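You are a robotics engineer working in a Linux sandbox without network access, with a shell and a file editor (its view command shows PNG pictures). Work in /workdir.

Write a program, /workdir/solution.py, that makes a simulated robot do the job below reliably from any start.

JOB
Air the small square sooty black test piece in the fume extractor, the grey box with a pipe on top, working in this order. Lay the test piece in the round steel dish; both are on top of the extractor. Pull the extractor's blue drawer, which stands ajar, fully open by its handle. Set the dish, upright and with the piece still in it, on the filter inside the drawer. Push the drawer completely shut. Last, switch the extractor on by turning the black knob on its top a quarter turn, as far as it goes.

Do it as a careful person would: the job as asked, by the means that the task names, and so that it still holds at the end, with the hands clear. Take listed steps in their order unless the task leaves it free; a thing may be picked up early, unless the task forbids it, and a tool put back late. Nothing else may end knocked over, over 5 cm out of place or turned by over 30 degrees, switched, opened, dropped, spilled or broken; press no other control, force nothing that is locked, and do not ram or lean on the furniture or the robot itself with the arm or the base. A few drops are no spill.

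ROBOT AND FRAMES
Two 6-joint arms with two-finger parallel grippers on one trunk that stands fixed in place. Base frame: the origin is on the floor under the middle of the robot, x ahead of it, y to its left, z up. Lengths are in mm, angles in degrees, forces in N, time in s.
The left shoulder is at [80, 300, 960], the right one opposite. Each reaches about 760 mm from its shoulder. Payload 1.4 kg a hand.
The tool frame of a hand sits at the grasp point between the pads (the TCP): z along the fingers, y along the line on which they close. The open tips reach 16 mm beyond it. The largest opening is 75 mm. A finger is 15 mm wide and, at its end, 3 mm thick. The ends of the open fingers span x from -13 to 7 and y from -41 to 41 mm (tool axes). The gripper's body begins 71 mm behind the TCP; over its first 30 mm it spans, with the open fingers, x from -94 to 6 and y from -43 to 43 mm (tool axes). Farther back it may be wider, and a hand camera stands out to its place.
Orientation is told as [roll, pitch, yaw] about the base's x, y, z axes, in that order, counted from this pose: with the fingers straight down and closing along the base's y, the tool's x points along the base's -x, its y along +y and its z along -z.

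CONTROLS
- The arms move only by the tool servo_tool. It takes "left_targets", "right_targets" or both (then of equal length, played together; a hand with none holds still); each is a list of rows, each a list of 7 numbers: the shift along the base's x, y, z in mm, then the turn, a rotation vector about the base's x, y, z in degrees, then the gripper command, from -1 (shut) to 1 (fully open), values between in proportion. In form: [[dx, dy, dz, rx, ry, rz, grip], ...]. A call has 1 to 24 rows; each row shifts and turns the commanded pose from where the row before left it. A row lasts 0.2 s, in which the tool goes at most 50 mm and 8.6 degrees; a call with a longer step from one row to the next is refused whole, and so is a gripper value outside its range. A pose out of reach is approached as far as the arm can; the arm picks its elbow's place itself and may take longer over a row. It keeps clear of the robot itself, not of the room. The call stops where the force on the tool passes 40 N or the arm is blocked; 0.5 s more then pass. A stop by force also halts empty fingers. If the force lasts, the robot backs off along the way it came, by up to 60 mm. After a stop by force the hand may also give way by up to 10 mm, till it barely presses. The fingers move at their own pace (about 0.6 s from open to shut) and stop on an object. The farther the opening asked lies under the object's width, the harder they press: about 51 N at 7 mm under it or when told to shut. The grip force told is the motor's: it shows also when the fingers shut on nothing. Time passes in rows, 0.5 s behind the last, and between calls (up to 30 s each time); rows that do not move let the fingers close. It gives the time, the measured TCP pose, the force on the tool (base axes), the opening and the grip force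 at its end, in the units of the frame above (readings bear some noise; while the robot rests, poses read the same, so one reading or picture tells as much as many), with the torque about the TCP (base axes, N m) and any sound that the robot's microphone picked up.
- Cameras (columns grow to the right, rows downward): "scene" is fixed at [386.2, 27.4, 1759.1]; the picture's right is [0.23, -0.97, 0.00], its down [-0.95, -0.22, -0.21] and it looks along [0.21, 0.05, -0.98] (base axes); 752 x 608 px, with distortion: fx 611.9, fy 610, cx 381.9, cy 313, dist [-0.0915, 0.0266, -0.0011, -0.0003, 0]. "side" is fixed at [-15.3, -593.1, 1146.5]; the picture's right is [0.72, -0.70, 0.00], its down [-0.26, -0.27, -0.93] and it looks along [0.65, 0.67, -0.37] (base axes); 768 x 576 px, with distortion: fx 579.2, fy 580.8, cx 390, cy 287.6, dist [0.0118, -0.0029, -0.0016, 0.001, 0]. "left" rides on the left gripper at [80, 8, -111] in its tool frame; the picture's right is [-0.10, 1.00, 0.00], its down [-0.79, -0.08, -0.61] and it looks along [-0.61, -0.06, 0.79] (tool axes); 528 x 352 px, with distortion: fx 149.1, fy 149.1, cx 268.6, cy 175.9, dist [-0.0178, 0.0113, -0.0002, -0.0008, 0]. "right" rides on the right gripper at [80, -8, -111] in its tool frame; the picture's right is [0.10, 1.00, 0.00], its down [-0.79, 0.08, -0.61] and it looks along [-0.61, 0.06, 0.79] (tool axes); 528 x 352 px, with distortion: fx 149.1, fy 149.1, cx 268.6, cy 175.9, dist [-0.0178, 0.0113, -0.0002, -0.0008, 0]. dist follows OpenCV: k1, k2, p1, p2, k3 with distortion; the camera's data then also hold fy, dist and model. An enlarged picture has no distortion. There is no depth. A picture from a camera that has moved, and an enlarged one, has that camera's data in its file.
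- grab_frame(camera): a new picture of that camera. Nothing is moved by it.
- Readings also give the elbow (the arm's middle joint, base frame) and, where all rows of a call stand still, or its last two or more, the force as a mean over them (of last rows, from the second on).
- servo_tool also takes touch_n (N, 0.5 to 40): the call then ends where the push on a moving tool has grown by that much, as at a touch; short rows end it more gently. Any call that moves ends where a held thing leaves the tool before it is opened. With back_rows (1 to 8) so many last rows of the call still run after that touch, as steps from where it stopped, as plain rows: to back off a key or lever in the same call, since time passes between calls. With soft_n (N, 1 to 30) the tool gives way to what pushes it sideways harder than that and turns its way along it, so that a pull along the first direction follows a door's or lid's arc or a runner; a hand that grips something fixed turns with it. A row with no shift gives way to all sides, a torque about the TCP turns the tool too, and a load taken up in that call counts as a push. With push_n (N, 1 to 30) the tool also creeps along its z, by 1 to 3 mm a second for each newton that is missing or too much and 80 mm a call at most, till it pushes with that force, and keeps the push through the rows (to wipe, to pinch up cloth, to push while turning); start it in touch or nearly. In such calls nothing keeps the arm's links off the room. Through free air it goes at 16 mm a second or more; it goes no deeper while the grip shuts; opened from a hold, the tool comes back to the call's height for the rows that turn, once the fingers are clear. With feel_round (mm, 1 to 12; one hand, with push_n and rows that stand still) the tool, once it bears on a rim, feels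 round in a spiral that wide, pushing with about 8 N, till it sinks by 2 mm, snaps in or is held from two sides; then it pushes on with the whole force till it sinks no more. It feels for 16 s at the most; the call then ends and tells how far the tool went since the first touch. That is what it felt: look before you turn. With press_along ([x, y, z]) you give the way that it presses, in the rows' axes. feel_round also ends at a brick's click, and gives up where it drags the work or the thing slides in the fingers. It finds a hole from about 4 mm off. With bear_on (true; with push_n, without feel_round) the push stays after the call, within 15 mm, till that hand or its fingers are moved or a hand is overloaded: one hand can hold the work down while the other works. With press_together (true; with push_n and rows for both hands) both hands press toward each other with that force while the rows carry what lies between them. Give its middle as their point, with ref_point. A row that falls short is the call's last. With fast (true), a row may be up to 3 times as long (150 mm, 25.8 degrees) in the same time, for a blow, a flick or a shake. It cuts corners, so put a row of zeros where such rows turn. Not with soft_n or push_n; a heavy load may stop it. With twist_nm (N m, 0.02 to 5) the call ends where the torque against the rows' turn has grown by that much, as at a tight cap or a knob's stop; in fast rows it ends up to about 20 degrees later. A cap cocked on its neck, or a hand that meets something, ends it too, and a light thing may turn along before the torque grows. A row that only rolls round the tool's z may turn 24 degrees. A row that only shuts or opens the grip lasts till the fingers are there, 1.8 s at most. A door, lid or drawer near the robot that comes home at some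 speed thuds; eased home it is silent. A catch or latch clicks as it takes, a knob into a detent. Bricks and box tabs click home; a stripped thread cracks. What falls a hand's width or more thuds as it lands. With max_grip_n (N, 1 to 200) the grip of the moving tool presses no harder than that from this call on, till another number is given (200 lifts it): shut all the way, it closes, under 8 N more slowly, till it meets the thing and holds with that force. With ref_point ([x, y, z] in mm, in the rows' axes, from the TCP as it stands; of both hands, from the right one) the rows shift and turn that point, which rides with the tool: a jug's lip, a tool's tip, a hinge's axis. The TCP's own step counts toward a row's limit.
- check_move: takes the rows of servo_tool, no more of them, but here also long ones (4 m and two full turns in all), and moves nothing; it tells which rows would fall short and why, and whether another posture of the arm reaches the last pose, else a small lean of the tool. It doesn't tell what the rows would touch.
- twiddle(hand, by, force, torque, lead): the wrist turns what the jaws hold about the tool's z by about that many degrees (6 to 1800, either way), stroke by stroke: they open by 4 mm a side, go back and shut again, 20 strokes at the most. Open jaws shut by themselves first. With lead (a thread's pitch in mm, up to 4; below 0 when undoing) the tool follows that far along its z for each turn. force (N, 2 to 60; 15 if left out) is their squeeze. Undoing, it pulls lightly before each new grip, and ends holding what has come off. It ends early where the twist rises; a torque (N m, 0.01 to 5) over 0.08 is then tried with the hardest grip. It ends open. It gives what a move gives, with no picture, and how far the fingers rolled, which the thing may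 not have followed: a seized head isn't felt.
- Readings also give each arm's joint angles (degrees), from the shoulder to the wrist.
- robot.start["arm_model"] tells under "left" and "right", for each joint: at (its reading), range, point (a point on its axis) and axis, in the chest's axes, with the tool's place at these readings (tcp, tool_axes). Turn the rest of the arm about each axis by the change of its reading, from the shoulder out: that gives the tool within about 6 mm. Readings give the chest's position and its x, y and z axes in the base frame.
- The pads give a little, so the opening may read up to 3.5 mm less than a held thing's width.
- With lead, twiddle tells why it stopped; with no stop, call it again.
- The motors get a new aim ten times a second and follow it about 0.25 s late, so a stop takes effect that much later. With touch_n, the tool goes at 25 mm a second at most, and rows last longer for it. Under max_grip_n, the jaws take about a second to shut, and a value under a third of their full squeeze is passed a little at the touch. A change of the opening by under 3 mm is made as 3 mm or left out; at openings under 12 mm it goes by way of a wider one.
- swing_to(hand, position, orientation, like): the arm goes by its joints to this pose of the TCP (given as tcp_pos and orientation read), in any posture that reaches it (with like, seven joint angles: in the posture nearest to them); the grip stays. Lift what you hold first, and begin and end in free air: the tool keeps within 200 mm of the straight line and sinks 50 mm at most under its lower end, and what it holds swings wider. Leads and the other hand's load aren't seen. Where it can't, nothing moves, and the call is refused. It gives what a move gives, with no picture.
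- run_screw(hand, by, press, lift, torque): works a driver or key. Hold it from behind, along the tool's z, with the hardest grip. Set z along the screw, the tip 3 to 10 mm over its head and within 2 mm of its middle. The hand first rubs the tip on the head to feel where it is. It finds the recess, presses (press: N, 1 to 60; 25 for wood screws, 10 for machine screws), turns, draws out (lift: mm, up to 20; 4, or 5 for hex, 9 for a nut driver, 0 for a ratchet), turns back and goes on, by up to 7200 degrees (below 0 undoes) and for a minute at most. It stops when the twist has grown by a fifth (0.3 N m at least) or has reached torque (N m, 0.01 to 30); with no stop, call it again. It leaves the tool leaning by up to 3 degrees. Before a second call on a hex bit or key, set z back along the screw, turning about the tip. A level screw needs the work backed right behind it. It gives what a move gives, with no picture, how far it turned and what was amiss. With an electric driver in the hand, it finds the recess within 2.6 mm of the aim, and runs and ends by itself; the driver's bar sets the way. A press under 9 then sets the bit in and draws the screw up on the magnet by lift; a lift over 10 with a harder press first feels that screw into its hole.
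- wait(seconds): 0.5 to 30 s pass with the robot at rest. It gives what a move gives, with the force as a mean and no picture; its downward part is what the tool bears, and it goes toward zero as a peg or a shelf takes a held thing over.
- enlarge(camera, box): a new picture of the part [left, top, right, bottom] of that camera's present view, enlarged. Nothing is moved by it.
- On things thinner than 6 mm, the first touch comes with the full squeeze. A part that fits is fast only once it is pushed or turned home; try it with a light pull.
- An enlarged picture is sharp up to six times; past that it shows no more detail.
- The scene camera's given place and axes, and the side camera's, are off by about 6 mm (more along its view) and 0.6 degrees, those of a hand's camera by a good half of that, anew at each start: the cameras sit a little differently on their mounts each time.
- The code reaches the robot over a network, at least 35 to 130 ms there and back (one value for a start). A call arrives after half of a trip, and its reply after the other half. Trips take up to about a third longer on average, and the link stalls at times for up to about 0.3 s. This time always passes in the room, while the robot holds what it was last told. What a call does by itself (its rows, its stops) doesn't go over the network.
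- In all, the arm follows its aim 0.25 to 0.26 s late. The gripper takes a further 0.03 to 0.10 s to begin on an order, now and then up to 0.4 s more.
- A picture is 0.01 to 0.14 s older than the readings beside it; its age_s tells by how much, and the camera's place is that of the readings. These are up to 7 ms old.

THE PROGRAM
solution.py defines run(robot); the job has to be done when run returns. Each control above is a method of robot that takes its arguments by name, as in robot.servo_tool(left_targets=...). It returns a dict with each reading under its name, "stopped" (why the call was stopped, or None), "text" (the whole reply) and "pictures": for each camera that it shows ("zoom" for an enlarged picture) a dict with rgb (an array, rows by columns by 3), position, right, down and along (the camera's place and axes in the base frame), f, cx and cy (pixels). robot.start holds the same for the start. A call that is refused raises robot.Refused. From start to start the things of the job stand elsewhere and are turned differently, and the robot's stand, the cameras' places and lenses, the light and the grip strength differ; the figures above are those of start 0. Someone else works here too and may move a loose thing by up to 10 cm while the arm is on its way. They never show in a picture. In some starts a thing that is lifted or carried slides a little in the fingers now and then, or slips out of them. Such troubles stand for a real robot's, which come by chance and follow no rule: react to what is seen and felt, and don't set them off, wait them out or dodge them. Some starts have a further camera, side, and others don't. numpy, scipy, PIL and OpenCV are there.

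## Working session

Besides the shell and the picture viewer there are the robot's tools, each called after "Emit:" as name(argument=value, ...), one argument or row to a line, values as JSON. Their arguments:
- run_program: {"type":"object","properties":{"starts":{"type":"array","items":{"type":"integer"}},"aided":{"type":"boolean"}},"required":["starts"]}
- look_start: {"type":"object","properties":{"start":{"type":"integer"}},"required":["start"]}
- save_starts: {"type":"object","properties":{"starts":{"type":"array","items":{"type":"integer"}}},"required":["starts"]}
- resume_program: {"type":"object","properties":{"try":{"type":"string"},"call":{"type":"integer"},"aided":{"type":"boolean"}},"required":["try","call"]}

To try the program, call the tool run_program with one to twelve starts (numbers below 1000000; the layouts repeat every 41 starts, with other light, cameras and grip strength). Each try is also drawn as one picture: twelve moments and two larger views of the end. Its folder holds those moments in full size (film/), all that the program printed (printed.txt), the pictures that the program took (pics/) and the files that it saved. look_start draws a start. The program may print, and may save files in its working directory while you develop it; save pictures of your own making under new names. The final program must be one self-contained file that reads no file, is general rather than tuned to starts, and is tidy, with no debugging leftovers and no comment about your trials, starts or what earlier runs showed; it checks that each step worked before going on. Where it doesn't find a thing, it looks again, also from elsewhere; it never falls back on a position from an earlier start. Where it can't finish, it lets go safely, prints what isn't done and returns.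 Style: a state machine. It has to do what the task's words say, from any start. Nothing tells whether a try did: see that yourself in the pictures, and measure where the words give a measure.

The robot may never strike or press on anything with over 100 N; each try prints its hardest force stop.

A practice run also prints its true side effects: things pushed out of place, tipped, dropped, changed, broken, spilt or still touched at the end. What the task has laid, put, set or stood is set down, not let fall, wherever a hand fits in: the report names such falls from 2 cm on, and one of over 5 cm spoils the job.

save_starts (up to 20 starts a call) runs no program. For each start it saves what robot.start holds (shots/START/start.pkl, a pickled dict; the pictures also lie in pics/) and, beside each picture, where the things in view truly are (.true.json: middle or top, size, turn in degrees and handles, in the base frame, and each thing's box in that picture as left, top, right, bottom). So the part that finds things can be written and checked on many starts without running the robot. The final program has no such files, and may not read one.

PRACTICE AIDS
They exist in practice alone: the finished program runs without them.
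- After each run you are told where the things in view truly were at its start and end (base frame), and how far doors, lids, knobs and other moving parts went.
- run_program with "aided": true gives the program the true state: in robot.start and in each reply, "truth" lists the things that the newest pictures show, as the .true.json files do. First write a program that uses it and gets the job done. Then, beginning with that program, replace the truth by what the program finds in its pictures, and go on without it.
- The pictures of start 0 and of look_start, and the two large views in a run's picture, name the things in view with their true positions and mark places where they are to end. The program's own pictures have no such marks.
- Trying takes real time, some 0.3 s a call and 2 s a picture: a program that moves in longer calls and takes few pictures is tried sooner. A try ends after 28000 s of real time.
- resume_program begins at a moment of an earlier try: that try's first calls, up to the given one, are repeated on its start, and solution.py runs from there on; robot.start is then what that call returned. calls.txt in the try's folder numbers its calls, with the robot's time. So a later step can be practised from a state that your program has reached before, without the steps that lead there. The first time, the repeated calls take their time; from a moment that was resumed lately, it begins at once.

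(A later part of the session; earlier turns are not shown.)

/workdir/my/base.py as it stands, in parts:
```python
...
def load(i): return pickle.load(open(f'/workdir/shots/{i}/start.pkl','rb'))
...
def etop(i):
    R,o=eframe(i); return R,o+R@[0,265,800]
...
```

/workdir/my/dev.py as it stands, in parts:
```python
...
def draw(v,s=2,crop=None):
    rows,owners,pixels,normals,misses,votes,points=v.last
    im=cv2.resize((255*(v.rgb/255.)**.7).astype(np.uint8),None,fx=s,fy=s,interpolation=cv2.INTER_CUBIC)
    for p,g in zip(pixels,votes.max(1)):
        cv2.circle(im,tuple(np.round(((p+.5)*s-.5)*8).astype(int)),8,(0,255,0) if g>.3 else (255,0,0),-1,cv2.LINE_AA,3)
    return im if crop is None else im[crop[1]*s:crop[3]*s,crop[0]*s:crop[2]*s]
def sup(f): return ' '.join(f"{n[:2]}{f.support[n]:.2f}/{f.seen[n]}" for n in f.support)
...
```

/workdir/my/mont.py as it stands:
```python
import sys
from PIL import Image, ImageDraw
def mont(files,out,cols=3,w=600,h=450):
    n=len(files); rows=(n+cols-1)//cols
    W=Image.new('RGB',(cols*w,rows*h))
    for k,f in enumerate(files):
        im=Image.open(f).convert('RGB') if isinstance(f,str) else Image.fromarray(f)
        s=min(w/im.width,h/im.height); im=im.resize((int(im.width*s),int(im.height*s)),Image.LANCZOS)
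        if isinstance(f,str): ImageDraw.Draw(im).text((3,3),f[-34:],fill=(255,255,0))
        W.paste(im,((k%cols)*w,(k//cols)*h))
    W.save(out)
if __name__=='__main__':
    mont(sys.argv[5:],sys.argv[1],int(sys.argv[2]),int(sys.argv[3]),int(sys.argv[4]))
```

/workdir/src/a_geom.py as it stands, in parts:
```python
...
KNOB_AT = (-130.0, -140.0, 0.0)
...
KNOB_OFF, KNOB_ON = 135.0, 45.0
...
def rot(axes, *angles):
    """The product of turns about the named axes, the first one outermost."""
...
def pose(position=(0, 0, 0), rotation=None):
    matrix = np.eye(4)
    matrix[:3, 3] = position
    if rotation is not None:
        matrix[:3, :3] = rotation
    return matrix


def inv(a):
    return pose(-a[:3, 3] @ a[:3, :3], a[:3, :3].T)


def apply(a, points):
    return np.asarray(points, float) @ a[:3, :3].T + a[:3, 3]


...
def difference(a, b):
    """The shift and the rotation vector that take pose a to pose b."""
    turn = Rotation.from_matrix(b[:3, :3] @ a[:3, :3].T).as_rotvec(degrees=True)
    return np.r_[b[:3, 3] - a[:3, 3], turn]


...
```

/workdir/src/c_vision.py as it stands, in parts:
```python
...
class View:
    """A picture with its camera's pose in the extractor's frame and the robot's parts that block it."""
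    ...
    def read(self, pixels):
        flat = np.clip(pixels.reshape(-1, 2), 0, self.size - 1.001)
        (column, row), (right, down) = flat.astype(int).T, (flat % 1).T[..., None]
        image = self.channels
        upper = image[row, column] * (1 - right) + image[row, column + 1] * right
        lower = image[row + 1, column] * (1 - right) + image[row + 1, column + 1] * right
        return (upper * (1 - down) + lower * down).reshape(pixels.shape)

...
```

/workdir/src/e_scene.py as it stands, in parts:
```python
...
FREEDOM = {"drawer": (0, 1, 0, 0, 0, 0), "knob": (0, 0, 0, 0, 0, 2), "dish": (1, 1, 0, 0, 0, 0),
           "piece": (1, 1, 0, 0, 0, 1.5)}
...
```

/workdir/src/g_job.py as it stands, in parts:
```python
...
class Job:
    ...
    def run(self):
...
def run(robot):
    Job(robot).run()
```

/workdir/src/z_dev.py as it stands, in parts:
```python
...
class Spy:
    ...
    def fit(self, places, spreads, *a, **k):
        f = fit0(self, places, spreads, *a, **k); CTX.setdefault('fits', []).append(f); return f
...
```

```bash
cd /workdir && wc -l src/*; cut -c1-150 runs/010_start4/log.txt
```

```text
  160 src/a_geom.py
  134 src/b_kin.py
  325 src/c_vision.py
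  165 src/d_arm.py
  185 src/e_scene.py
  279 src/f_plan.py
  338 src/g_job.py
   81 src/z_dev.py
 1667 total
[0s] == survey
  #3 look l  jump [3.3, -0.6, 7.0, 0.8, -1.0, -2.4] ex0.86/117
   #4 l n6 d[-93, 0, 102] at [-403.5, -111.7, 189.8] q[0, 4, 99, 77, 0, 0] F[3, 1, 0] tz-0.03 o74.9 
  #5 look r  jump [2.7, -2.5, 3.8, 1.8, -0.8, -3.4] ex0.78/126
   #6 r n6 d[-93, 0, 102] at [19.2, -537.8, 185.3] q[0, 4, 100, 77, 0, 0] F[1, 0, -1] tz0.0 o74.9 
  #7 spot drawer fixed False 0.39/168 0.15/136  true 60.0
  #8 spot drawer fixed True 0.67/136 0.11/95 [0.0, -61.0, 0.0] yaw 0 tilt 0.0 true 60.0
[37s] == take_piece
  #9 spot dish fixed True 0.69/120 0.14/120 [-9.5, -55.0, 0.0] yaw 0 tilt 0.0 true [-9.1, -55.9, 0.0] yaw -5 tilt 0
  #10 spot piece fixed True 0.92/40 0.67/36 [-90.8, 92.9, 0.0] yaw 44 tilt 0.0 true [-90.4, 91.9, 0.0] yaw 44 tilt 0
   #11 l n15 d[368, -77, -107] at [-92.6, 89.5, 87.3] q[-8, 58, 46, 36, 5, 7] F[-10, 2, -1] tz-0.05 o74.9 
  #12 look l  jump [-2.4, 4.0, -1.6, 0.1, 0.0, 0.2] ex0.73/73 dr0.00/0 di0.43/64 pi0.86/40
  #12 spot piece hand True 0.86/40 [-89.9, 92.1, 0.0] yaw 44 tilt 0.0 true [-90.4, 91.9, 0.0] yaw 44 tilt 0
   #13 l n3 d[-5, -4, -43] at [-94.8, 88.5, 49.5] q[-8, 59, 53, 28, 5, 8] F[-9, 2, 0] tz-0.1 o74.9 
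  #14 look l  jump [0.2, -0.4, -1.9, -0.1, 0.1, -0.0] ex0.76/57 dr0.00/0 di0.47/58 pi0.91/40
  #14 spot piece hand True 0.91/40 [-89.3, 91.9, 0.0] yaw 44 tilt 0.0 true [-90.4, 91.9, 0.0] yaw 44 tilt 0
   #15 l n2 d[4, -2, 0] at [-90.9, 89.4, 42.9] q[-8, 60, 52, 28, 5, 8] F[8, -1, 1] tz0.0 o74.9 
   #16 l n3 d[-2, 1, 11] at [-93.4, 88.0, 39.5] q[-8, 60, 53, 28, 5, 8] F[9, -1, -1] tz0.02 o74.9 
   #17 l n2 d[1, 0, 6] at [-94.3, 87.5, 42.6] q[-8, 59, 53, 28, 5, 8] F[3, 0, -2] tz-0.03 o74.9 
   #18 l n2 d[4, -1, 4] at [-92.3, 90.1, 47.7] q[-8, 59, 52, 28, 5, 8] F[14, -2, -2] tz-0.05 o74.9 
   #19 l n2 d[-2, -1, -4] at [-91.5, 88.3, 45.8] q[-8, 59, 54, 27, 5, 8] F[8, -1, -1] tz-0.02 o74.9 
[53s] == touch_down
   #20 l n6 d[-3, 4, -35] at [-93.0, 89.4, 28.5] q[-8, 60, 55, 24, 5, 8] F[3, 0, 1] tz0.0 o74.9 
   #21 l n4 d[-1, -3, -13] at [-93.8, 87.7, 15.5] q[-8, 61, 56, 23, 5, 8] F[-4, 0, 2] tz0.04 o74.9 
   #22 l n3 d[1, 0, -5] at [-93.0, 87.6, 15.5] q[-8, 61, 56, 23, 5, 8] F[-1, 0, 4] tz-0.06 o74.9 
   #23 l n6 d[0, 0, 0] at [-93.2, 88.7, 14.9] q[-8, 61, 56, 23, 5, 8] F[-1, 1, 4] tz-0.02 o49.0 
   #24 l n9 d[4, 0, 47] at [-99.0, 83.0, 20.8] q[-8, 61, 54, 28, 5, 8] F[-4, 0, -4] tz-0.03 o49.0 
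   #25 l n5 d[10, 1, 18] at [-92.0, 89.6, 40.3] q[-8, 60, 53, 27, 5, 8] F[2, -1, -3] tz-0.02 o49.0 
  #26 load piece 0.82/25 [-1.5, 0.3, -1.0, -0.0, 0.6, -0.0] 0.83/26 [-2.4, 0.7, -0.8, 0.2, 0.7, 0.8] [-90.6, 92.0, 24.7] yaw 45 tilt 0.6 true [-89.0, 
  #26 look l  jump [0.1, 0.1, -0.7, -0.2, 0.2, -0.1] ex0.73/43 dr0.00/0 di0.49/54
[61s] == lay_piece
   #27 l n15 d[-53, -165, 32] at [-12.3, -58.2, 77.4] q[-23, 55, 53, 30, 0, 2] F[-4, 1, -4] tz0.04 o49.0 
  #28 load piece 0.85/25 [-1.9, 0.2, 0.6, 0.0, 0.5, -0.1] 0.86/25 [-2.1, 0.6, 0.6, 0.2, 0.5, 0.3] [-12.1, -56.8, 62.4] yaw 23 tilt 0.5 true [-9.8, -56
  #28 look l  jump [-1.8, -0.0, -1.1, 0.3, -0.0, -0.1] ex0.83/93 dr0.00/0 di0.64/87
  #28 spot dish hand True 0.63/87 [-9.8, -56.4, 0.0] yaw 0 tilt 0.0 true [-9.1, -55.9, 0.0] yaw -5 tilt 0
[67s] == touch_down
   #29 l n8 d[-2, 0, -52] at [-12.2, -59.4, 42.6] q[-23, 57, 58, 24, 1, 3] F[0, -1, 1] tz-0.05 o49.0 
   #30 l n2 d[2, 2, -1] at [-13.7, -57.7, 37.1] q[-23, 57, 58, 24, 0, 3] F[-10, 4, -1] tz0.05 o49.0 
   #31 l n2 d[0, -3, 3] at [-11.3, -58.8, 39.7] q[-23, 58, 57, 24, 0, 3] F[-8, 4, -1] tz-0.01 o49.0 
   #32 l n5 d[0, 4, -15] at [-12.5, -58.6, 28.8] q[-23, 58, 59, 22, 1, 3] F[-6, 4, 0] tz0.0 o49.0 
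   #33 l n3 d[0, 0, -4] at [-10.7, -57.9, 29.2] q[-23, 58, 59, 22, 1, 3] F[1, 0, 2] tz0.04 o49.0 
[74s] == let_go
   #34 l n4 d[-7, 4, -11] at [-10.1, -56.1, 29.2] q[-23, 58, 59, 21, 0, 3] F[2, -2, 3] tz0.01 o49.0 
   #35 l n6 d[0, 0, 0] at [-10.8, -56.4, 28.3] q[-23, 58, 59, 21, 0, 3] F[-1, 1, 2] tz0.04 o61.9 
   #36 l n9 d[5, -2, 78] at [-11.4, -56.6, 82.2] q[-23, 56, 51, 32, 0, 3] F[-3, 1, -2] tz0.03 o61.9 
   #37 l n16 d[-322, 243, 93] at [-405.1, -110.4, 189.0] q[0, 3, 99, 76, 0, 0] F[-1, 0, -1] tz-0.02 o61.9 
  #38 spot dish fixed True 0.74/120 [-9.5, -55.2, 0.0] yaw 0 tilt 0.0 true [-9.1, -55.9, 0.0] yaw -5 tilt 0
  #39 spot piece fixed True 0.75/40 [-5.0, -55.5, 13.0] yaw 21 tilt 0.0 true [-4.1, -56.6, 14.0] yaw 22 tilt 0
[84s] == open_drawer
  #40 spot drawer fixed False 0.38/168 0.15/136 [0.0, -61.0, 0.0] yaw 0 tilt 0.0 true 60.0
  #41 spot drawer fixed True 0.67/136 0.10/95 [0.0, -61.0, 0.0] yaw 0 tilt 0.0 true 60.0
   #42 r n6 d[0, 0, 0] at [18.6, -537.3, 186.1] q[0, 4, 100, 77, 0, 0] F[0, 0, 0] tz0.01 o36.0 
   #43 r n14 d[110, 133, -311] at [7.6, -370.2, -119.2] q[1, 56, 122, -20, 34, -47] F[-1, 0, 3] tz-0.05 o36.0 
  #44 look r  jump [-0.9, -2.6, 0.0, -0.1, 0.2, 0.5] ex0.86/70 dr0.78/66 di0.19/44 pi0.00/0
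  #44 spot drawer hand True 0.78/66 0.10/46 [0.0, -60.8, 0.0] yaw 0 tilt 0.0 true 60.0
   #45 r n3 d[15, 23, -30] at [-1.6, -345.3, -145.2] q[5, 62, 116, -24, 33, -51] F[-1, -1, 4] tz0.06 o36.0 
  #46 look r  jump [0.9, -1.1, 1.0, -0.4, -0.0, -0.1] ex0.86/62 dr0.76/55 di0.19/21 pi0.00/0
  #46 spot drawer hand True 0.76/55 0.19/67 [0.0, -61.4, 0.0] yaw 0 tilt 0.0 true 60.0
   #47 r n2 d[1, 2, -5] at [-1.3, -343.1, -150.4] q[6, 64, 115, -24, 33, -52] F[-3, -2, 4] tz0.08 o36.0 
   #48 r n4 d[10, 16, -20] at [-5.1, -324.4, -170.6] q[8, 69, 110, -26, 31, -54] F[-1, -1, 3] tz0.04 o36.0 
   #49 r n6 d[0, 0, 0] at [-2.9, -323.7, -171.0] q[8, 69, 110, -27, 30, -54] F[-3, 0, 3] tz0.0 o11.5 
   #50 r n18 d[-166, -162, 8] at [-4.5, -551.3, -170.8] q[-28, 65, 135, -20, 40, -10] F[4, 4, -5] tz-0.08 o11.5 
   #51 r n3 d[-5, -2, -2] at [-5.4, -557.3, -170.8] q[-30, 65, 135, -18, 41, -8] F[2, 6, 0] tz0.0 o11.5 
   #52 r n4 d[-8, -1, 0] at [-5.5, -563.1, -170.8] q[-31, 65, 135, -17, 41, -6] F[3, 2, 0] tz0.0 o11.5 
   #53 r n3 d[-6, -2, 0] at [-6.1, -568.4, -170.6] q[-33, 65, 135, -16, 41, -4] F[4, 2, 0] tz0.06 o11.5 
   #54 r n3 d[-2, -6, -2] at [-5.5, -569.4, -170.7] q[-33, 66, 135, -15, 42, -3] F[8, 8, -2] tz-0.06 o11.5 
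   #55 r n3 d[0, -6, 2] at [-5.0, -569.8, -170.7] q[-33, 66, 135, -16, 42, -3] F[8, 7, -9] tz0.08 o11.5 
[112s] == let_go
   #56 r n4 d[9, 5, 1] at [-5.6, -569.3, -170.9] q[-33, 66, 135, -16, 42, -3] F[2, 2, -4] tz-0.08 o11.5 
   #57 r n6 d[0, 0, 0] at [-9.3, -570.0, -169.8] q[-33, 66, 136, -17, 42, -4] F[1, 1, -2] tz-0.04 o36.4 
   #58 r n7 d[-20, -28, 43] at [-2.7, -604.0, -127.7] q[-42, 55, 138, 0, 41, 8] F[1, 1, -3] tz-0.03 o36.4 
[116s] OPEN_DRAWER: the right arm has no clear way
[116s] == open_drawer
  #59 spot drawer fixed False 0.32/236 0.14/78 [-0.0, -305.4, -0.0] yaw 0 tilt 0.0 true 300.0
  #60 spot drawer fixed False 0.33/81 0.24/78 [-0.0, -305.4, -0.0] yaw 0 tilt 0.0 true 300.0
[121s] OPEN_DRAWER: the right arm has no clear way
[121s] == open_drawer
  #61 spot drawer fixed False 0.32/236 0.14/78 [-0.0, -305.4, -0.0] yaw 0 tilt 0.0 true 300.0
  #62 spot drawer fixed False 0.33/81 0.25/78 [-0.0, -305.4, -0.0] yaw 0 tilt 0.0 true 300.0
[129s] OPEN_DRAWER: the right arm has no clear way
[129s] == open_drawer
  #63 spot drawer fixed False 0.32/236 0.14/78 [-0.0, -305.4, -0.0] yaw 0 tilt 0.0 true 300.0
  #64 spot drawer fixed False 0.33/81 0.25/78 [-0.0, -305.4, -0.0] yaw 0 tilt 0.0 true 300.0
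[138s] OPEN_DRAWER: the right arm has no clear way
[138s] == open_drawer
  #65 spot drawer fixed False 0.32/236 0.14/78 [-0.0, -305.4, -0.0] yaw 0 tilt 0.0 true 300.0
  #66 spot drawer fixed False 0.33/81 0.22/67 [-0.0, -305.4, -0.0] yaw 0 tilt 0.0 true 300.0
[148s] OPEN_DRAWER: the right arm has no clear way
[148s] == open_drawer
  #67 spot drawer fixed False 0.32/236 0.14/78 [-0.0, -305.4, -0.0] yaw 0 tilt 0.0 true 300.0
  #68 spot drawer fixed False 0.33/81 0.21/67 [-0.0, -305.4, -0.0] yaw 0 tilt 0.0 true 300.0
[156s] OPEN_DRAWER: the right arm has no clear way
[156s] == open_drawer
  #69 spot drawer fixed False 0.32/236 0.14/78 [-0.0, -305.4, -0.0] yaw 0 tilt 0.0 true 300.0
  #70 spot drawer fixed False 0.32/81 0.24/78 [-0.0, -305.4, -0.0] yaw 0 tilt 0.0 true 300.0
[164s] OPEN_DRAWER: the right arm has no clear way
[165s] rest: the right arm has no clear way
[165s] Not done: opening the drawer, setting the dish on the filter, shutting the drawer, switching the extractor on
real 165s
```

```bash
cd /workdir && cut -c1-150 runs/010_start30/log.txt | head -56 | tail -50; echo ....; grep -v '^   #' runs/010_start22/log.txt | cut -c1-190 | awk '/open_drawer/{f=1} f' | head -64
```

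```text
[33s] == take_piece
  #8 spot dish fixed True 0.77/120 0.17/70 [-124.2, -20.0, 0.0] yaw 0 tilt 0.0 true [-125.1, -20.5, 0.0] yaw -17 tilt 0
  #9 spot piece fixed True 0.93/40 0.48/40 [-61.7, 129.7, 0.0] yaw 5 tilt 0.0 true [-62.1, 130.1, 0.0] yaw 5 tilt 0
[38s] == draw_piece_nearer
[40s] == shift_dish
   #10 l n6 d[0, 0, 0] at [-459.4, -161.9, 188.8] q[0, 4, 99, 78, 0, 0] F[1, 0, -1] tz-0.02 o28.3 
   #11 l n23 d[251, -111, -93] at [-204.1, -65.6, 105.9] q[-14, 42, 66, 59, -10, -91] F[-3, 1, 0] tz0.04 o28.3 
  #12 look l  jump [2.8, -0.6, 0.6, 0.8, 0.0, 0.5] ex0.77/119 dr0.66/18 di0.61/97 pi0.91/14
  #12 spot dish hand True 0.61/97 [-122.9, -19.6, 0.0] yaw 0 tilt 0.0 true [-125.1, -20.5, 0.0] yaw -17 tilt 0
   #13 l n3 d[8, 2, -44] at [-193.7, -57.1, 66.6] q[-14, 46, 68, 53, -11, -92] F[0, 0, 2] tz0.05 o28.3 
  #14 look l  jump [1.7, -3.7, 0.3, 0.3, -0.1, 0.0] ex0.72/86 dr0.59/17 di0.57/88 pi0.89/13
  #14 spot dish hand True 0.57/88 [-123.6, -19.9, 0.0] yaw 0 tilt 0.0 true [-125.1, -20.5, 0.0] yaw -17 tilt 0
   #15 l n2 d[1, 3, -4] at [-192.8, -56.7, 62.5] q[-13, 46, 68, 53, -11, -92] F[0, 0, 2] tz0.07 o28.3 
   #16 l n6 d[8, -5, -26] at [-188.4, -56.1, 31.5] q[-14, 50, 68, 50, -11, -92] F[-6, 1, 0] tz0.01 o28.3 
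   #17 l n3 d[6, 2, 5] at [-182.7, -51.6, 35.9] q[-14, 50, 67, 49, -11, -91] F[-2, 0, 0] tz-0.09 o28.3 
   #18 l n3 d[-7, 1, 1] at [-188.0, -54.4, 31.8] q[-13, 50, 68, 50, -11, -92] F[2, 0, 0] tz0.04 o28.3 
   #19 l n3 d[6, -3, 8] at [-182.3, -53.5, 37.3] q[-14, 50, 67, 49, -11, -92] F[7, 0, 0] tz-0.09 o28.3 
   #20 l n2 d[-1, 4, -2] at [-184.8, -51.8, 35.4] q[-13, 50, 68, 49, -11, -92] F[8, -2, -1] tz0.05 o28.3 
   #21 l n6 d[0, 0, 0] at [-182.4, -48.2, 37.9] q[-13, 50, 67, 48, -11, -92] F[3, 0, -1] tz0.03 o2.5 
   #22 l n7 d[5, -1, 28] at [-191.2, -54.0, 45.5] q[-13, 50, 65, 54, -11, -92] F[-1, 0, -4] tz-0.02 o2.5 
   #23 l n4 d[10, -1, 15] at [-187.0, -52.1, 56.8] q[-13, 49, 64, 54, -11, -91] F[-2, 1, -4] tz-0.07 o2.5 
   #24 l n2 d[2, 1, -2] at [-186.3, -49.5, 57.4] q[-13, 49, 65, 53, -11, -92] F[3, 0, -4] tz0.04 o2.5 
   #25 l n3 d[4, -4, 3] at [-183.8, -50.1, 58.7] q[-13, 49, 65, 53, -11, -92] F[-2, 0, -4] tz-0.01 o2.5 
  #26 load dish 0.60/79 [5.9, 0.7, -0.8, -1.0, 1.0, -0.0] 0.60/79 [6.4, 0.8, -1.1, -1.1, 0.9, -0.0] [-119.2, -21.4, 19.4] yaw -0 tilt 1.9 true [-125.1
  #26 look l  jump [-1.5, 0.2, -0.5, -0.2, 0.1, 0.4] ex0.66/78 dr0.49/17 pi0.90/16
   #27 l n8 d[-4, -18, 15] at [-168.7, -63.5, 84.6] q[-18, 53, 50, 59, 0, -59] F[-9, 3, -5] tz-0.04 o2.5 
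  #28 load dish 0.53/79 [0.5, -0.1, -0.3, -0.3, -0.3, -0.0] 0.53/79 [0.6, -0.1, -0.3, -0.3, -0.4, -0.0] [-126.4, -6.1, 45.3] yaw 30 tilt 1.7 true [-13
  #28 look l  jump [-1.1, 1.0, 2.1, 0.2, -0.2, -0.2] ex0.69/103 dr0.74/19 pi0.00/0
   #29 l n4 d[-1, 3, -36] at [-170.9, -61.0, 56.4] q[-18, 54, 57, 52, 2, -58] F[1, -1, -1] tz-0.04 o2.5 
  #30 load dish 0.55/79 [0.1, 0.0, -0.2, -0.1, 0.2, 0.0] 0.55/79 [0.1, 0.0, -0.2, -0.1, 0.2, 0.0] [-129.3, -2.4, 17.8] yaw 30 tilt 0.9 true [-133.5, -
  #30 look l  jump [-0.6, -1.2, -0.8, -0.1, 0.0, -0.1] ex0.62/104 dr0.75/19 pi0.95/12
[71s] == touch_down
   #31 l n4 d[0, 1, -15] at [-170.8, -62.0, 39.9] q[-19, 55, 58, 50, 2, -59] F[4, -1, -2] tz0.0 o2.5 
   #32 l n5 d[12, 0, 23] at [-166.7, -56.6, 44.6] q[-18, 55, 58, 49, 2, -59] F[13, -5, -3] tz0.1 o2.5 
   #33 l n2 d[-3, -4, 2] at [-167.1, -60.6, 47.3] q[-19, 54, 58, 50, 2, -58] F[-2, 1, -4] tz-0.04 o2.5 
   #34 l n7 d[-3, 6, -27] at [-169.3, -58.4, 37.1] q[-18, 54, 60, 47, 2, -59] F[-12, 3, -3] tz0.08 o2.5 
   #35 l n3 d[3, -5, -2] at [-165.3, -59.3, 36.1] q[-19, 55, 60, 47, 2, -59] F[-7, 2, -2] tz-0.02 o2.5 
[78s] == let_go
   #36 l n6 d[-15, 1, -16] at [-165.7, -58.7, 35.6] q[-18, 55, 59, 47, 2, -59] F[0, -1, 1] tz0.03 o2.5 
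   #37 l n6 d[0, 0, 0] at [-165.5, -58.8, 35.1] q[-18, 55, 60, 47, 2, -59] F[1, 0, 1] tz0.03 o27.5 
   #38 l n9 d[-15, -3, 70] at [-175.3, -71.9, 89.0] q[-19, 49, 58, 54, 2, -58] F[0, 0, -2] tz-0.05 o27.5 
   #39 l n17 d[-268, 134, 97] at [-456.4, -162.2, 192.1] q[0, 4, 98, 78, 0, 0] F[3, -2, 2] tz-0.02 o27.5 
[85s] == take_piece
  #40 spot dish fixed True 0.77/118 [-126.4, -2.0, 0.0] yaw 30 tilt 0.0 true [-127.2, -2.8, 0.0] yaw 9 tilt 0
  #41 spot piece fixed True 0.93/40 [-61.7, 129.7, 0.0] yaw 5 tilt 0.0 true [-62.1, 130.1, 0.0] yaw 5 tilt 0
[88s] == draw_piece_nearer
[91s] == shift_dish
   #42 l n23 d[262, -96, -95] at [-206.6, -47.0, 105.2] q[-12, 44, 62, 62, -12, -94] F[-6, 2, -2] tz0.01 o27.5 
  #43 look l  jump [0.9, 1.0, -0.2, 0.1, -0.1, 0.2] ex0.73/106 dr0.69/18 pi0.90/23 di0.62/97
  #43 spot dish hand True 0.61/97 [-124.6, -2.2, 0.0] yaw 30 tilt 0.0 true [-127.2, -2.8, 0.0] yaw 9 tilt 0
....
[78s] == open_drawer
  #37 spot drawer fixed False 0.42/168 0.17/136 [0.0, -68.2, 0.0] yaw 0 tilt 0.0 true 60.0
  #38 spot drawer fixed False 0.42/168 0.17/136 [0.0, -68.2, 0.0] yaw 0 tilt 0.0 true 60.0
  #40 look l  jump [-1.0, 0.6, -0.4, 0.3, -0.2, -0.2] ex0.64/72 dr0.56/140 di0.38/69 pi0.73/22
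  #40 spot drawer hand True 0.56/140 0.25/138 [0.0, -60.4, 0.0] yaw 0 tilt 0.0 true 60.0
  #43 look l  jump [1.1, 0.5, -0.0, 0.1, -0.1, 0.1] ex0.62/62 dr0.69/82 di0.41/22 pi0.00/0
  #43 spot drawer hand True 0.69/82 0.07/19 [0.0, -60.8, 0.0] yaw 0 tilt 0.0 true 60.0
  #45 look l  jump [-0.3, -1.7, -0.2, -0.2, -0.0, -0.1] ex0.56/53 dr0.65/77 di0.49/11 pi0.00/0
  #45 spot drawer hand True 0.65/77 0.00/0 [0.0, -61.8, 0.0] yaw 0 tilt 0.0 true 60.0
[120s] == let_go
  #66 spot drawer fixed False 0.35/236 0.18/138 [-0.0, -306.2, -0.0] yaw 0 tilt 0.0 true 300.0
  #67 spot drawer fixed False 0.35/236 0.18/138 [-0.0, -306.2, -0.0] yaw 0 tilt 0.0 true 300.0
  #69 look l UNTRUSTED jump [-0.2, -0.7, 2.5, -0.4, -0.2, 0.1] ex0.11/6 dr0.68/172 di0.00/0 pi0.00/0
  #69 spot drawer hand True 0.59/172 0.31/142 [0.0, -301.5, 0.0] yaw 0 tilt 0.0 true 300.0
[143s] == take_dish
  #70 spot dish fixed True 0.78/120 [-37.1, -133.9, 0.0] yaw 0 tilt 0.0 true [-36.0, -135.0, 0.0] yaw 26 tilt 0
  #71 spot piece fixed True 0.90/40 [-36.9, -134.2, 13.0] yaw 29 tilt 0.0 true [-36.0, -135.0, 14.0] yaw 29 tilt 0
  #74 look l  jump [-1.9, -1.5, 0.7, -0.2, 0.1, -0.4] ex0.82/144 dr0.70/97 di0.66/96 pi0.74/40
  #74 spot dish hand True 0.66/96 [-36.0, -133.5, 0.0] yaw 0 tilt 0.0 true [-36.0, -135.0, 0.0] yaw 26 tilt 0
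  #76 look l  jump [0.0, -0.0, 0.5, 0.0, -0.2, 0.0] ex0.80/123 dr0.69/85 di0.65/86 pi0.74/40
  #76 spot dish hand True 0.65/86 [-36.2, -133.6, 0.0] yaw 0 tilt 0.0 true [-36.0, -135.0, 0.0] yaw 26 tilt 0
  #84 load dish 0.69/76 [1.7, 2.5, -0.7, -1.7, -0.6, -0.0] 0.69/76 [1.7, 2.8, -0.9, -1.6, -0.7, 0.0] [-34.2, -133.3, 19.2] yaw 0 tilt 2.5 true [-35.0, -133.0, 18.0] yaw 21 tilt 3
  #84 look l  jump [-0.5, 0.1, -0.6, -0.1, -0.1, 0.1] ex0.76/123 dr0.75/84
[173s] == set_dish
  #87 load dish 0.55/79 [2.1, 2.1, -6.4, -0.5, 1.6, -0.0] 0.55/79 [2.0, 2.9, -6.9, -0.3, 1.5, -0.0] [6.9, -367.0, -146.6] yaw -30 tilt 1.5 true [4.0, -366.0, -141.0] yaw -9 tilt 1
  #87 look l  jump [-0.3, -0.7, -2.3, 0.8, 0.4, 0.3] ex0.80/39 dr0.52/74
  #89 load dish 0.55/79 [0.1, 1.0, -0.5, 0.2, -0.2, 0.0] 0.49/92 [-6.0, 31.3, -15.4, 3.2, -6.5, 0.0] [-0.4, -363.9, -173.3] yaw -30 tilt 1.0 true [-3.0, -364.0, -167.0] yaw -9 tilt 2
  #89 look l  jump [2.8, -0.9, -0.5, 0.2, 0.3, 1.0] ex0.82/33 dr0.38/65
[184s] == touch_down
[191s] == let_go
  #101 spot dish fixed True 0.48/120 [-4.5, -368.1, -191.0] yaw -30 tilt 0.0 true [-2.0, -363.0, -195.0] yaw -9 tilt 0
  #102 spot piece fixed True 0.83/40 [-4.3, -368.3, -178.0] yaw -8 tilt 0.0 true [-1.0, -363.0, -181.0] yaw -7 tilt 0
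[201s] == shut_drawer
  #103 spot drawer fixed False 0.35/236 0.19/138 [0.0, -301.5, 0.0] yaw 0 tilt 0.0 true 300.0
  #104 spot drawer fixed False 0.35/236 0.19/138 [0.0, -301.5, 0.0] yaw 0 tilt 0.0 true 300.0
  #106 look l UNTRUSTED jump [1.4, 1.2, 2.1, -0.4, -0.6, -0.0] ex0.25/7 dr0.67/168
  #106 spot drawer hand True 0.43/169 0.22/144 [0.0, -301.3, 0.0] yaw 0 tilt 0.0 true 300.0
  #109 look l UNTRUSTED jump [7.1, -2.0, -1.7, 0.4, -0.0, 0.7] ex0.78/27 dr0.41/113
  #109 spot drawer hand False 0.35/99 0.32/115 [0.0, -301.3, 0.0] yaw 0 tilt 0.0 true 300.0
  #110 spot drawer fixed False 0.37/215 0.19/138 [0.0, -301.3, 0.0] yaw 0 tilt 0.0 true 300.0
[223s] SHUT_DRAWER: the drawer isn't in sight
[223s] == shut_drawer
  #111 spot drawer fixed False 0.37/215 0.19/138 [0.0, -301.3, 0.0] yaw 0 tilt 0.0 true 300.0
  #114 spot drawer fixed False 0.35/236 0.19/138 [0.0, -301.3, 0.0] yaw 0 tilt 0.0 true 300.0
  #116 look l UNTRUSTED jump [1.9, 1.3, 1.9, -0.4, -0.5, -0.1] ex0.47/11 dr0.68/174
  #116 spot drawer hand True 0.44/176 0.22/140 [0.0, -301.1, 0.0] yaw 0 tilt 0.0 true 300.0
  #118 look l UNTRUSTED jump [6.1, -0.4, -0.8, 0.4, -0.1, 0.5] ex0.80/25 dr0.41/113
  #118 spot drawer hand False 0.34/98 0.30/114 [0.0, -301.1, 0.0] yaw 0 tilt 0.0 true 300.0
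  #119 spot drawer fixed False 0.36/217 0.19/138 [0.0, -301.1, 0.0] yaw 0 tilt 0.0 true 300.0
[249s] SHUT_DRAWER: the drawer isn't in sight
[249s] == shut_drawer
  #120 spot drawer fixed False 0.37/217 0.19/138 [0.0, -301.1, 0.0] yaw 0 tilt 0.0 true 300.0
  #123 spot drawer fixed False 0.35/236 0.19/138 [0.0, -301.1, 0.0] yaw 0 tilt 0.0 true 300.0
  #125 look l UNTRUSTED jump [1.4, 1.5, 1.7, -0.4, -0.6, -0.1] ex0.29/7 dr0.68/173
  #125 spot drawer hand True 0.44/173 0.22/142 [0.0, -301.1, 0.0] yaw 0 tilt 0.0 true 300.0
  #127 look l UNTRUSTED jump [6.6, -1.7, -1.5, 0.4, -0.1, 0.6] ex0.80/27 dr0.41/114
  #127 spot drawer hand False 0.34/99 0.31/115 [0.0, -301.1, 0.0] yaw 0 tilt 0.0 true 300.0
  #128 spot drawer fixed False 0.37/217 0.19/138 [0.0, -301.1, 0.0] yaw 0 tilt 0.0 true 300.0
[274s] SHUT_DRAWER: the drawer isn't in sight
[274s] == shut_drawer
  #129 spot drawer fixed False 0.37/217 0.19/138 [0.0, -301.1, 0.0] yaw 0 tilt 0.0 true 300.0
  #132 spot drawer fixed False 0.35/236 0.19/138 [0.0, -301.1, 0.0] yaw 0 tilt 0.0 true 300.0
  #134 look l UNTRUSTED jump [1.5, 1.3, 2.2, -0.4, -0.5, -0.0] ex0.26/7 dr0.68/173
  #134 spot drawer hand True 0.44/173 0.24/140 [0.0, -301.4, 0.0] yaw 0 tilt 0.0 true 300.0
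```

```bash
cd /workdir && ls runs/010_start22/pics | head -12; ls runs/010_start22/pics | wc -l; cat runs/010_start22/pics/$(ls runs/010_start22/pics | grep zoom | grep json | head -1); echo; head -12 runs/010_start22/calls.txt | cut -c1-200; du -sh runs; df -h . | tail -1
```

```text
000_left.json
000_left.png
000_right.json
000_right.png
000_scene.json
000_scene.png
001_scene.json
001_scene.png
002_left.json
002_left.png
005_right.json
005_right.png
138
{"position": [281.8, 321.3, 1869.7], "right": [-0.3801, -0.9249, 0.0], "down": [-0.9136, 0.3754, -0.1563], "along": [0.1446, -0.0594, -0.9877], "f": 1181.7, "cx": 414.1, "cy": 323.8, "age_s": 0.021}
1 0.1 s grab_frame
2 7.6 s grab_frame
3 9.6 s servo_tool
4 9.6 s grab_frame
5 11.5 s servo_tool
6 11.6 s enlarge
7 13.1 s enlarge
8 17.6 s servo_tool
9 17.7 s grab_frame
10 19.7 s enlarge
11 20.2 s enlarge
12 31.3 s servo_tool
287M	runs
/dev/vda        252G  2.0G   80G   3% /
```

```bash
cd /workdir && cat >> my/dev.py <<'E'
import json,os
_lens={}
def rpic(run,n):
    "picture taken in call n"
    fs=glob.glob(f'/workdir/runs/{run}/pics/{n:03d}_*.json'); assert len(fs)==1,(n,fs)
    p=json.load(open(fs[0])); p['rgb']=cv2.imread(fs[0][:-4]+'png')[...,::-1].copy(); p['name']=fs[0].split('_')[-1][:-5]; return p
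def body(t):
    b=globals()[t[0]].__new__(globals()[t[0]]); vars(b).update(t[1]); return b
def recs(run): return pickle.load(open(f'/workdir/runs/{run}/rec.pkl','rb'))
def truth_places(run,T):
    R,o=etop(int(run.split('start')[1])%41); E=pose(o,R)
    P={'extractor':np.eye(4),'drawer':pose((0,-T['filter drawer']['now'],0)),'knob':pose(KNOB_AT,rot('z',KNOB_OFF-T['extractor switch']['now']))}
    p=T['sooty test piece']; P['piece']=inv(E)@pose(np.array(p['centre'])-4*Z,rot('z',p['yaw']))
    p=T['steel parts dish']; P['dish']=pose(apply(inv(E),np.array(p['centre'])-21*Z))
    return P
def spot_view(run,n,name=None):
    r=[r for r in recs(run) if r[0]=='spot' and r[1]==n and name in(None,r[2])][0]
    return View(rpic(run,n),r[3],[body(b) for b in r[4]]),r
E
cd my; ls ../runs/010_start22/pics | grep png | head -12 | tr '\n' ' '; head -8 ../runs/010_start22/log.txt | cut -c1-80
```

```text
000_left.png 000_right.png 000_scene.png 001_scene.png 002_left.png 005_right.png 007_zoom.png 008_zoom.png 011_left.png 012_zoom.png 014_zoom.png 017_left.png [0s] == survey
  #2 look l  jump [14.7, 12.3, 5.5, 1.9, -0.8, 1.0] ex0.71/56
   #3 l n6 d[-43, -81, 104] at [-316.6, -82.5, 189.5] q[62, 1, 102, 77, 0, -61] 
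  #4 look r UNTRUSTED jump [0.0, 0.0, -0.0, -0.0, 0.0, -0.0] ex0.00/0
   #5 r n6 d[-93, 0, 102] at [-175.2, -941.7, 183.5] q[0, 4, 100, 78, 0, 0] F[0,
  #6 spot drawer fixed False 0.42/168 0.17/136  true 60.0
  #7 spot drawer fixed False 0.42/168 0.17/136  true 60.0
   #8 l n13 d[275, -144, -79] at [-39.9, -230.0, 114.9] q[16, 36, 73, 73, 0, -1]
```

```bash
cd /workdir/my && python3 - <<'E'
s=open('dev.py').read()
s=s.replace("""    fs=glob.glob(f'/workdir/runs/{run}/pics/{n:03d}_*.json'); assert len(fs)==1,(n,fs)
""","""    calls=[int(l.split()[0]) for l in open(f'/workdir/runs/{run}/calls.txt') if 'grab_frame' in l or 'enlarge' in l]
    fs=[f for f in sorted(glob.glob(f'/workdir/runs/{run}/pics/*.png')) if '/000_' not in f]; assert len(fs)==len(calls),(len(fs),len(calls))
    fs=[fs[calls.index(n)][:-3]+'json']
""")
open('dev.py','w').write(s)
E
cat > v1.py <<'E'
# v1.py run:n[:name] ... : draw the fit from the true place
from dev import *
ims=[]
for a in sys.argv[1:]:
    run,n,*nm=a.split(':'); v,r=spot_view(run,int(n),*nm); name=r[2]; P=truth_places(run,r[-1])
    f=v.fit({**r[5],name:P[name]},{name:3*np.array(FREEDOM[name])}); print(a,sup(f),difference(P[name],f.places[name]))
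    ims.append(draw(v,2))
mont(ims,'/tmp/a.png',2 if len(ims)<5 else 3,*((760,600) if len(ims)<5 else (560,440)))
E
python3 v1.py 010_start22:66 010_start22:109 010_start4:7 010_start22:103
```

```text
010_start22:66 dr0.35/236 [ 0. -7.  0.  0.  0.  0.]
010_start22:109 dr0.32/115 [ 0.  -1.2  0.   0.   0.   0. ]
010_start4:7 dr0.39/168 [ 0.  -3.6  0.   0.   0.   0. ]
010_start22:103 dr0.35/236 [ 0. -7.  0.  0.  0.  0.]
```

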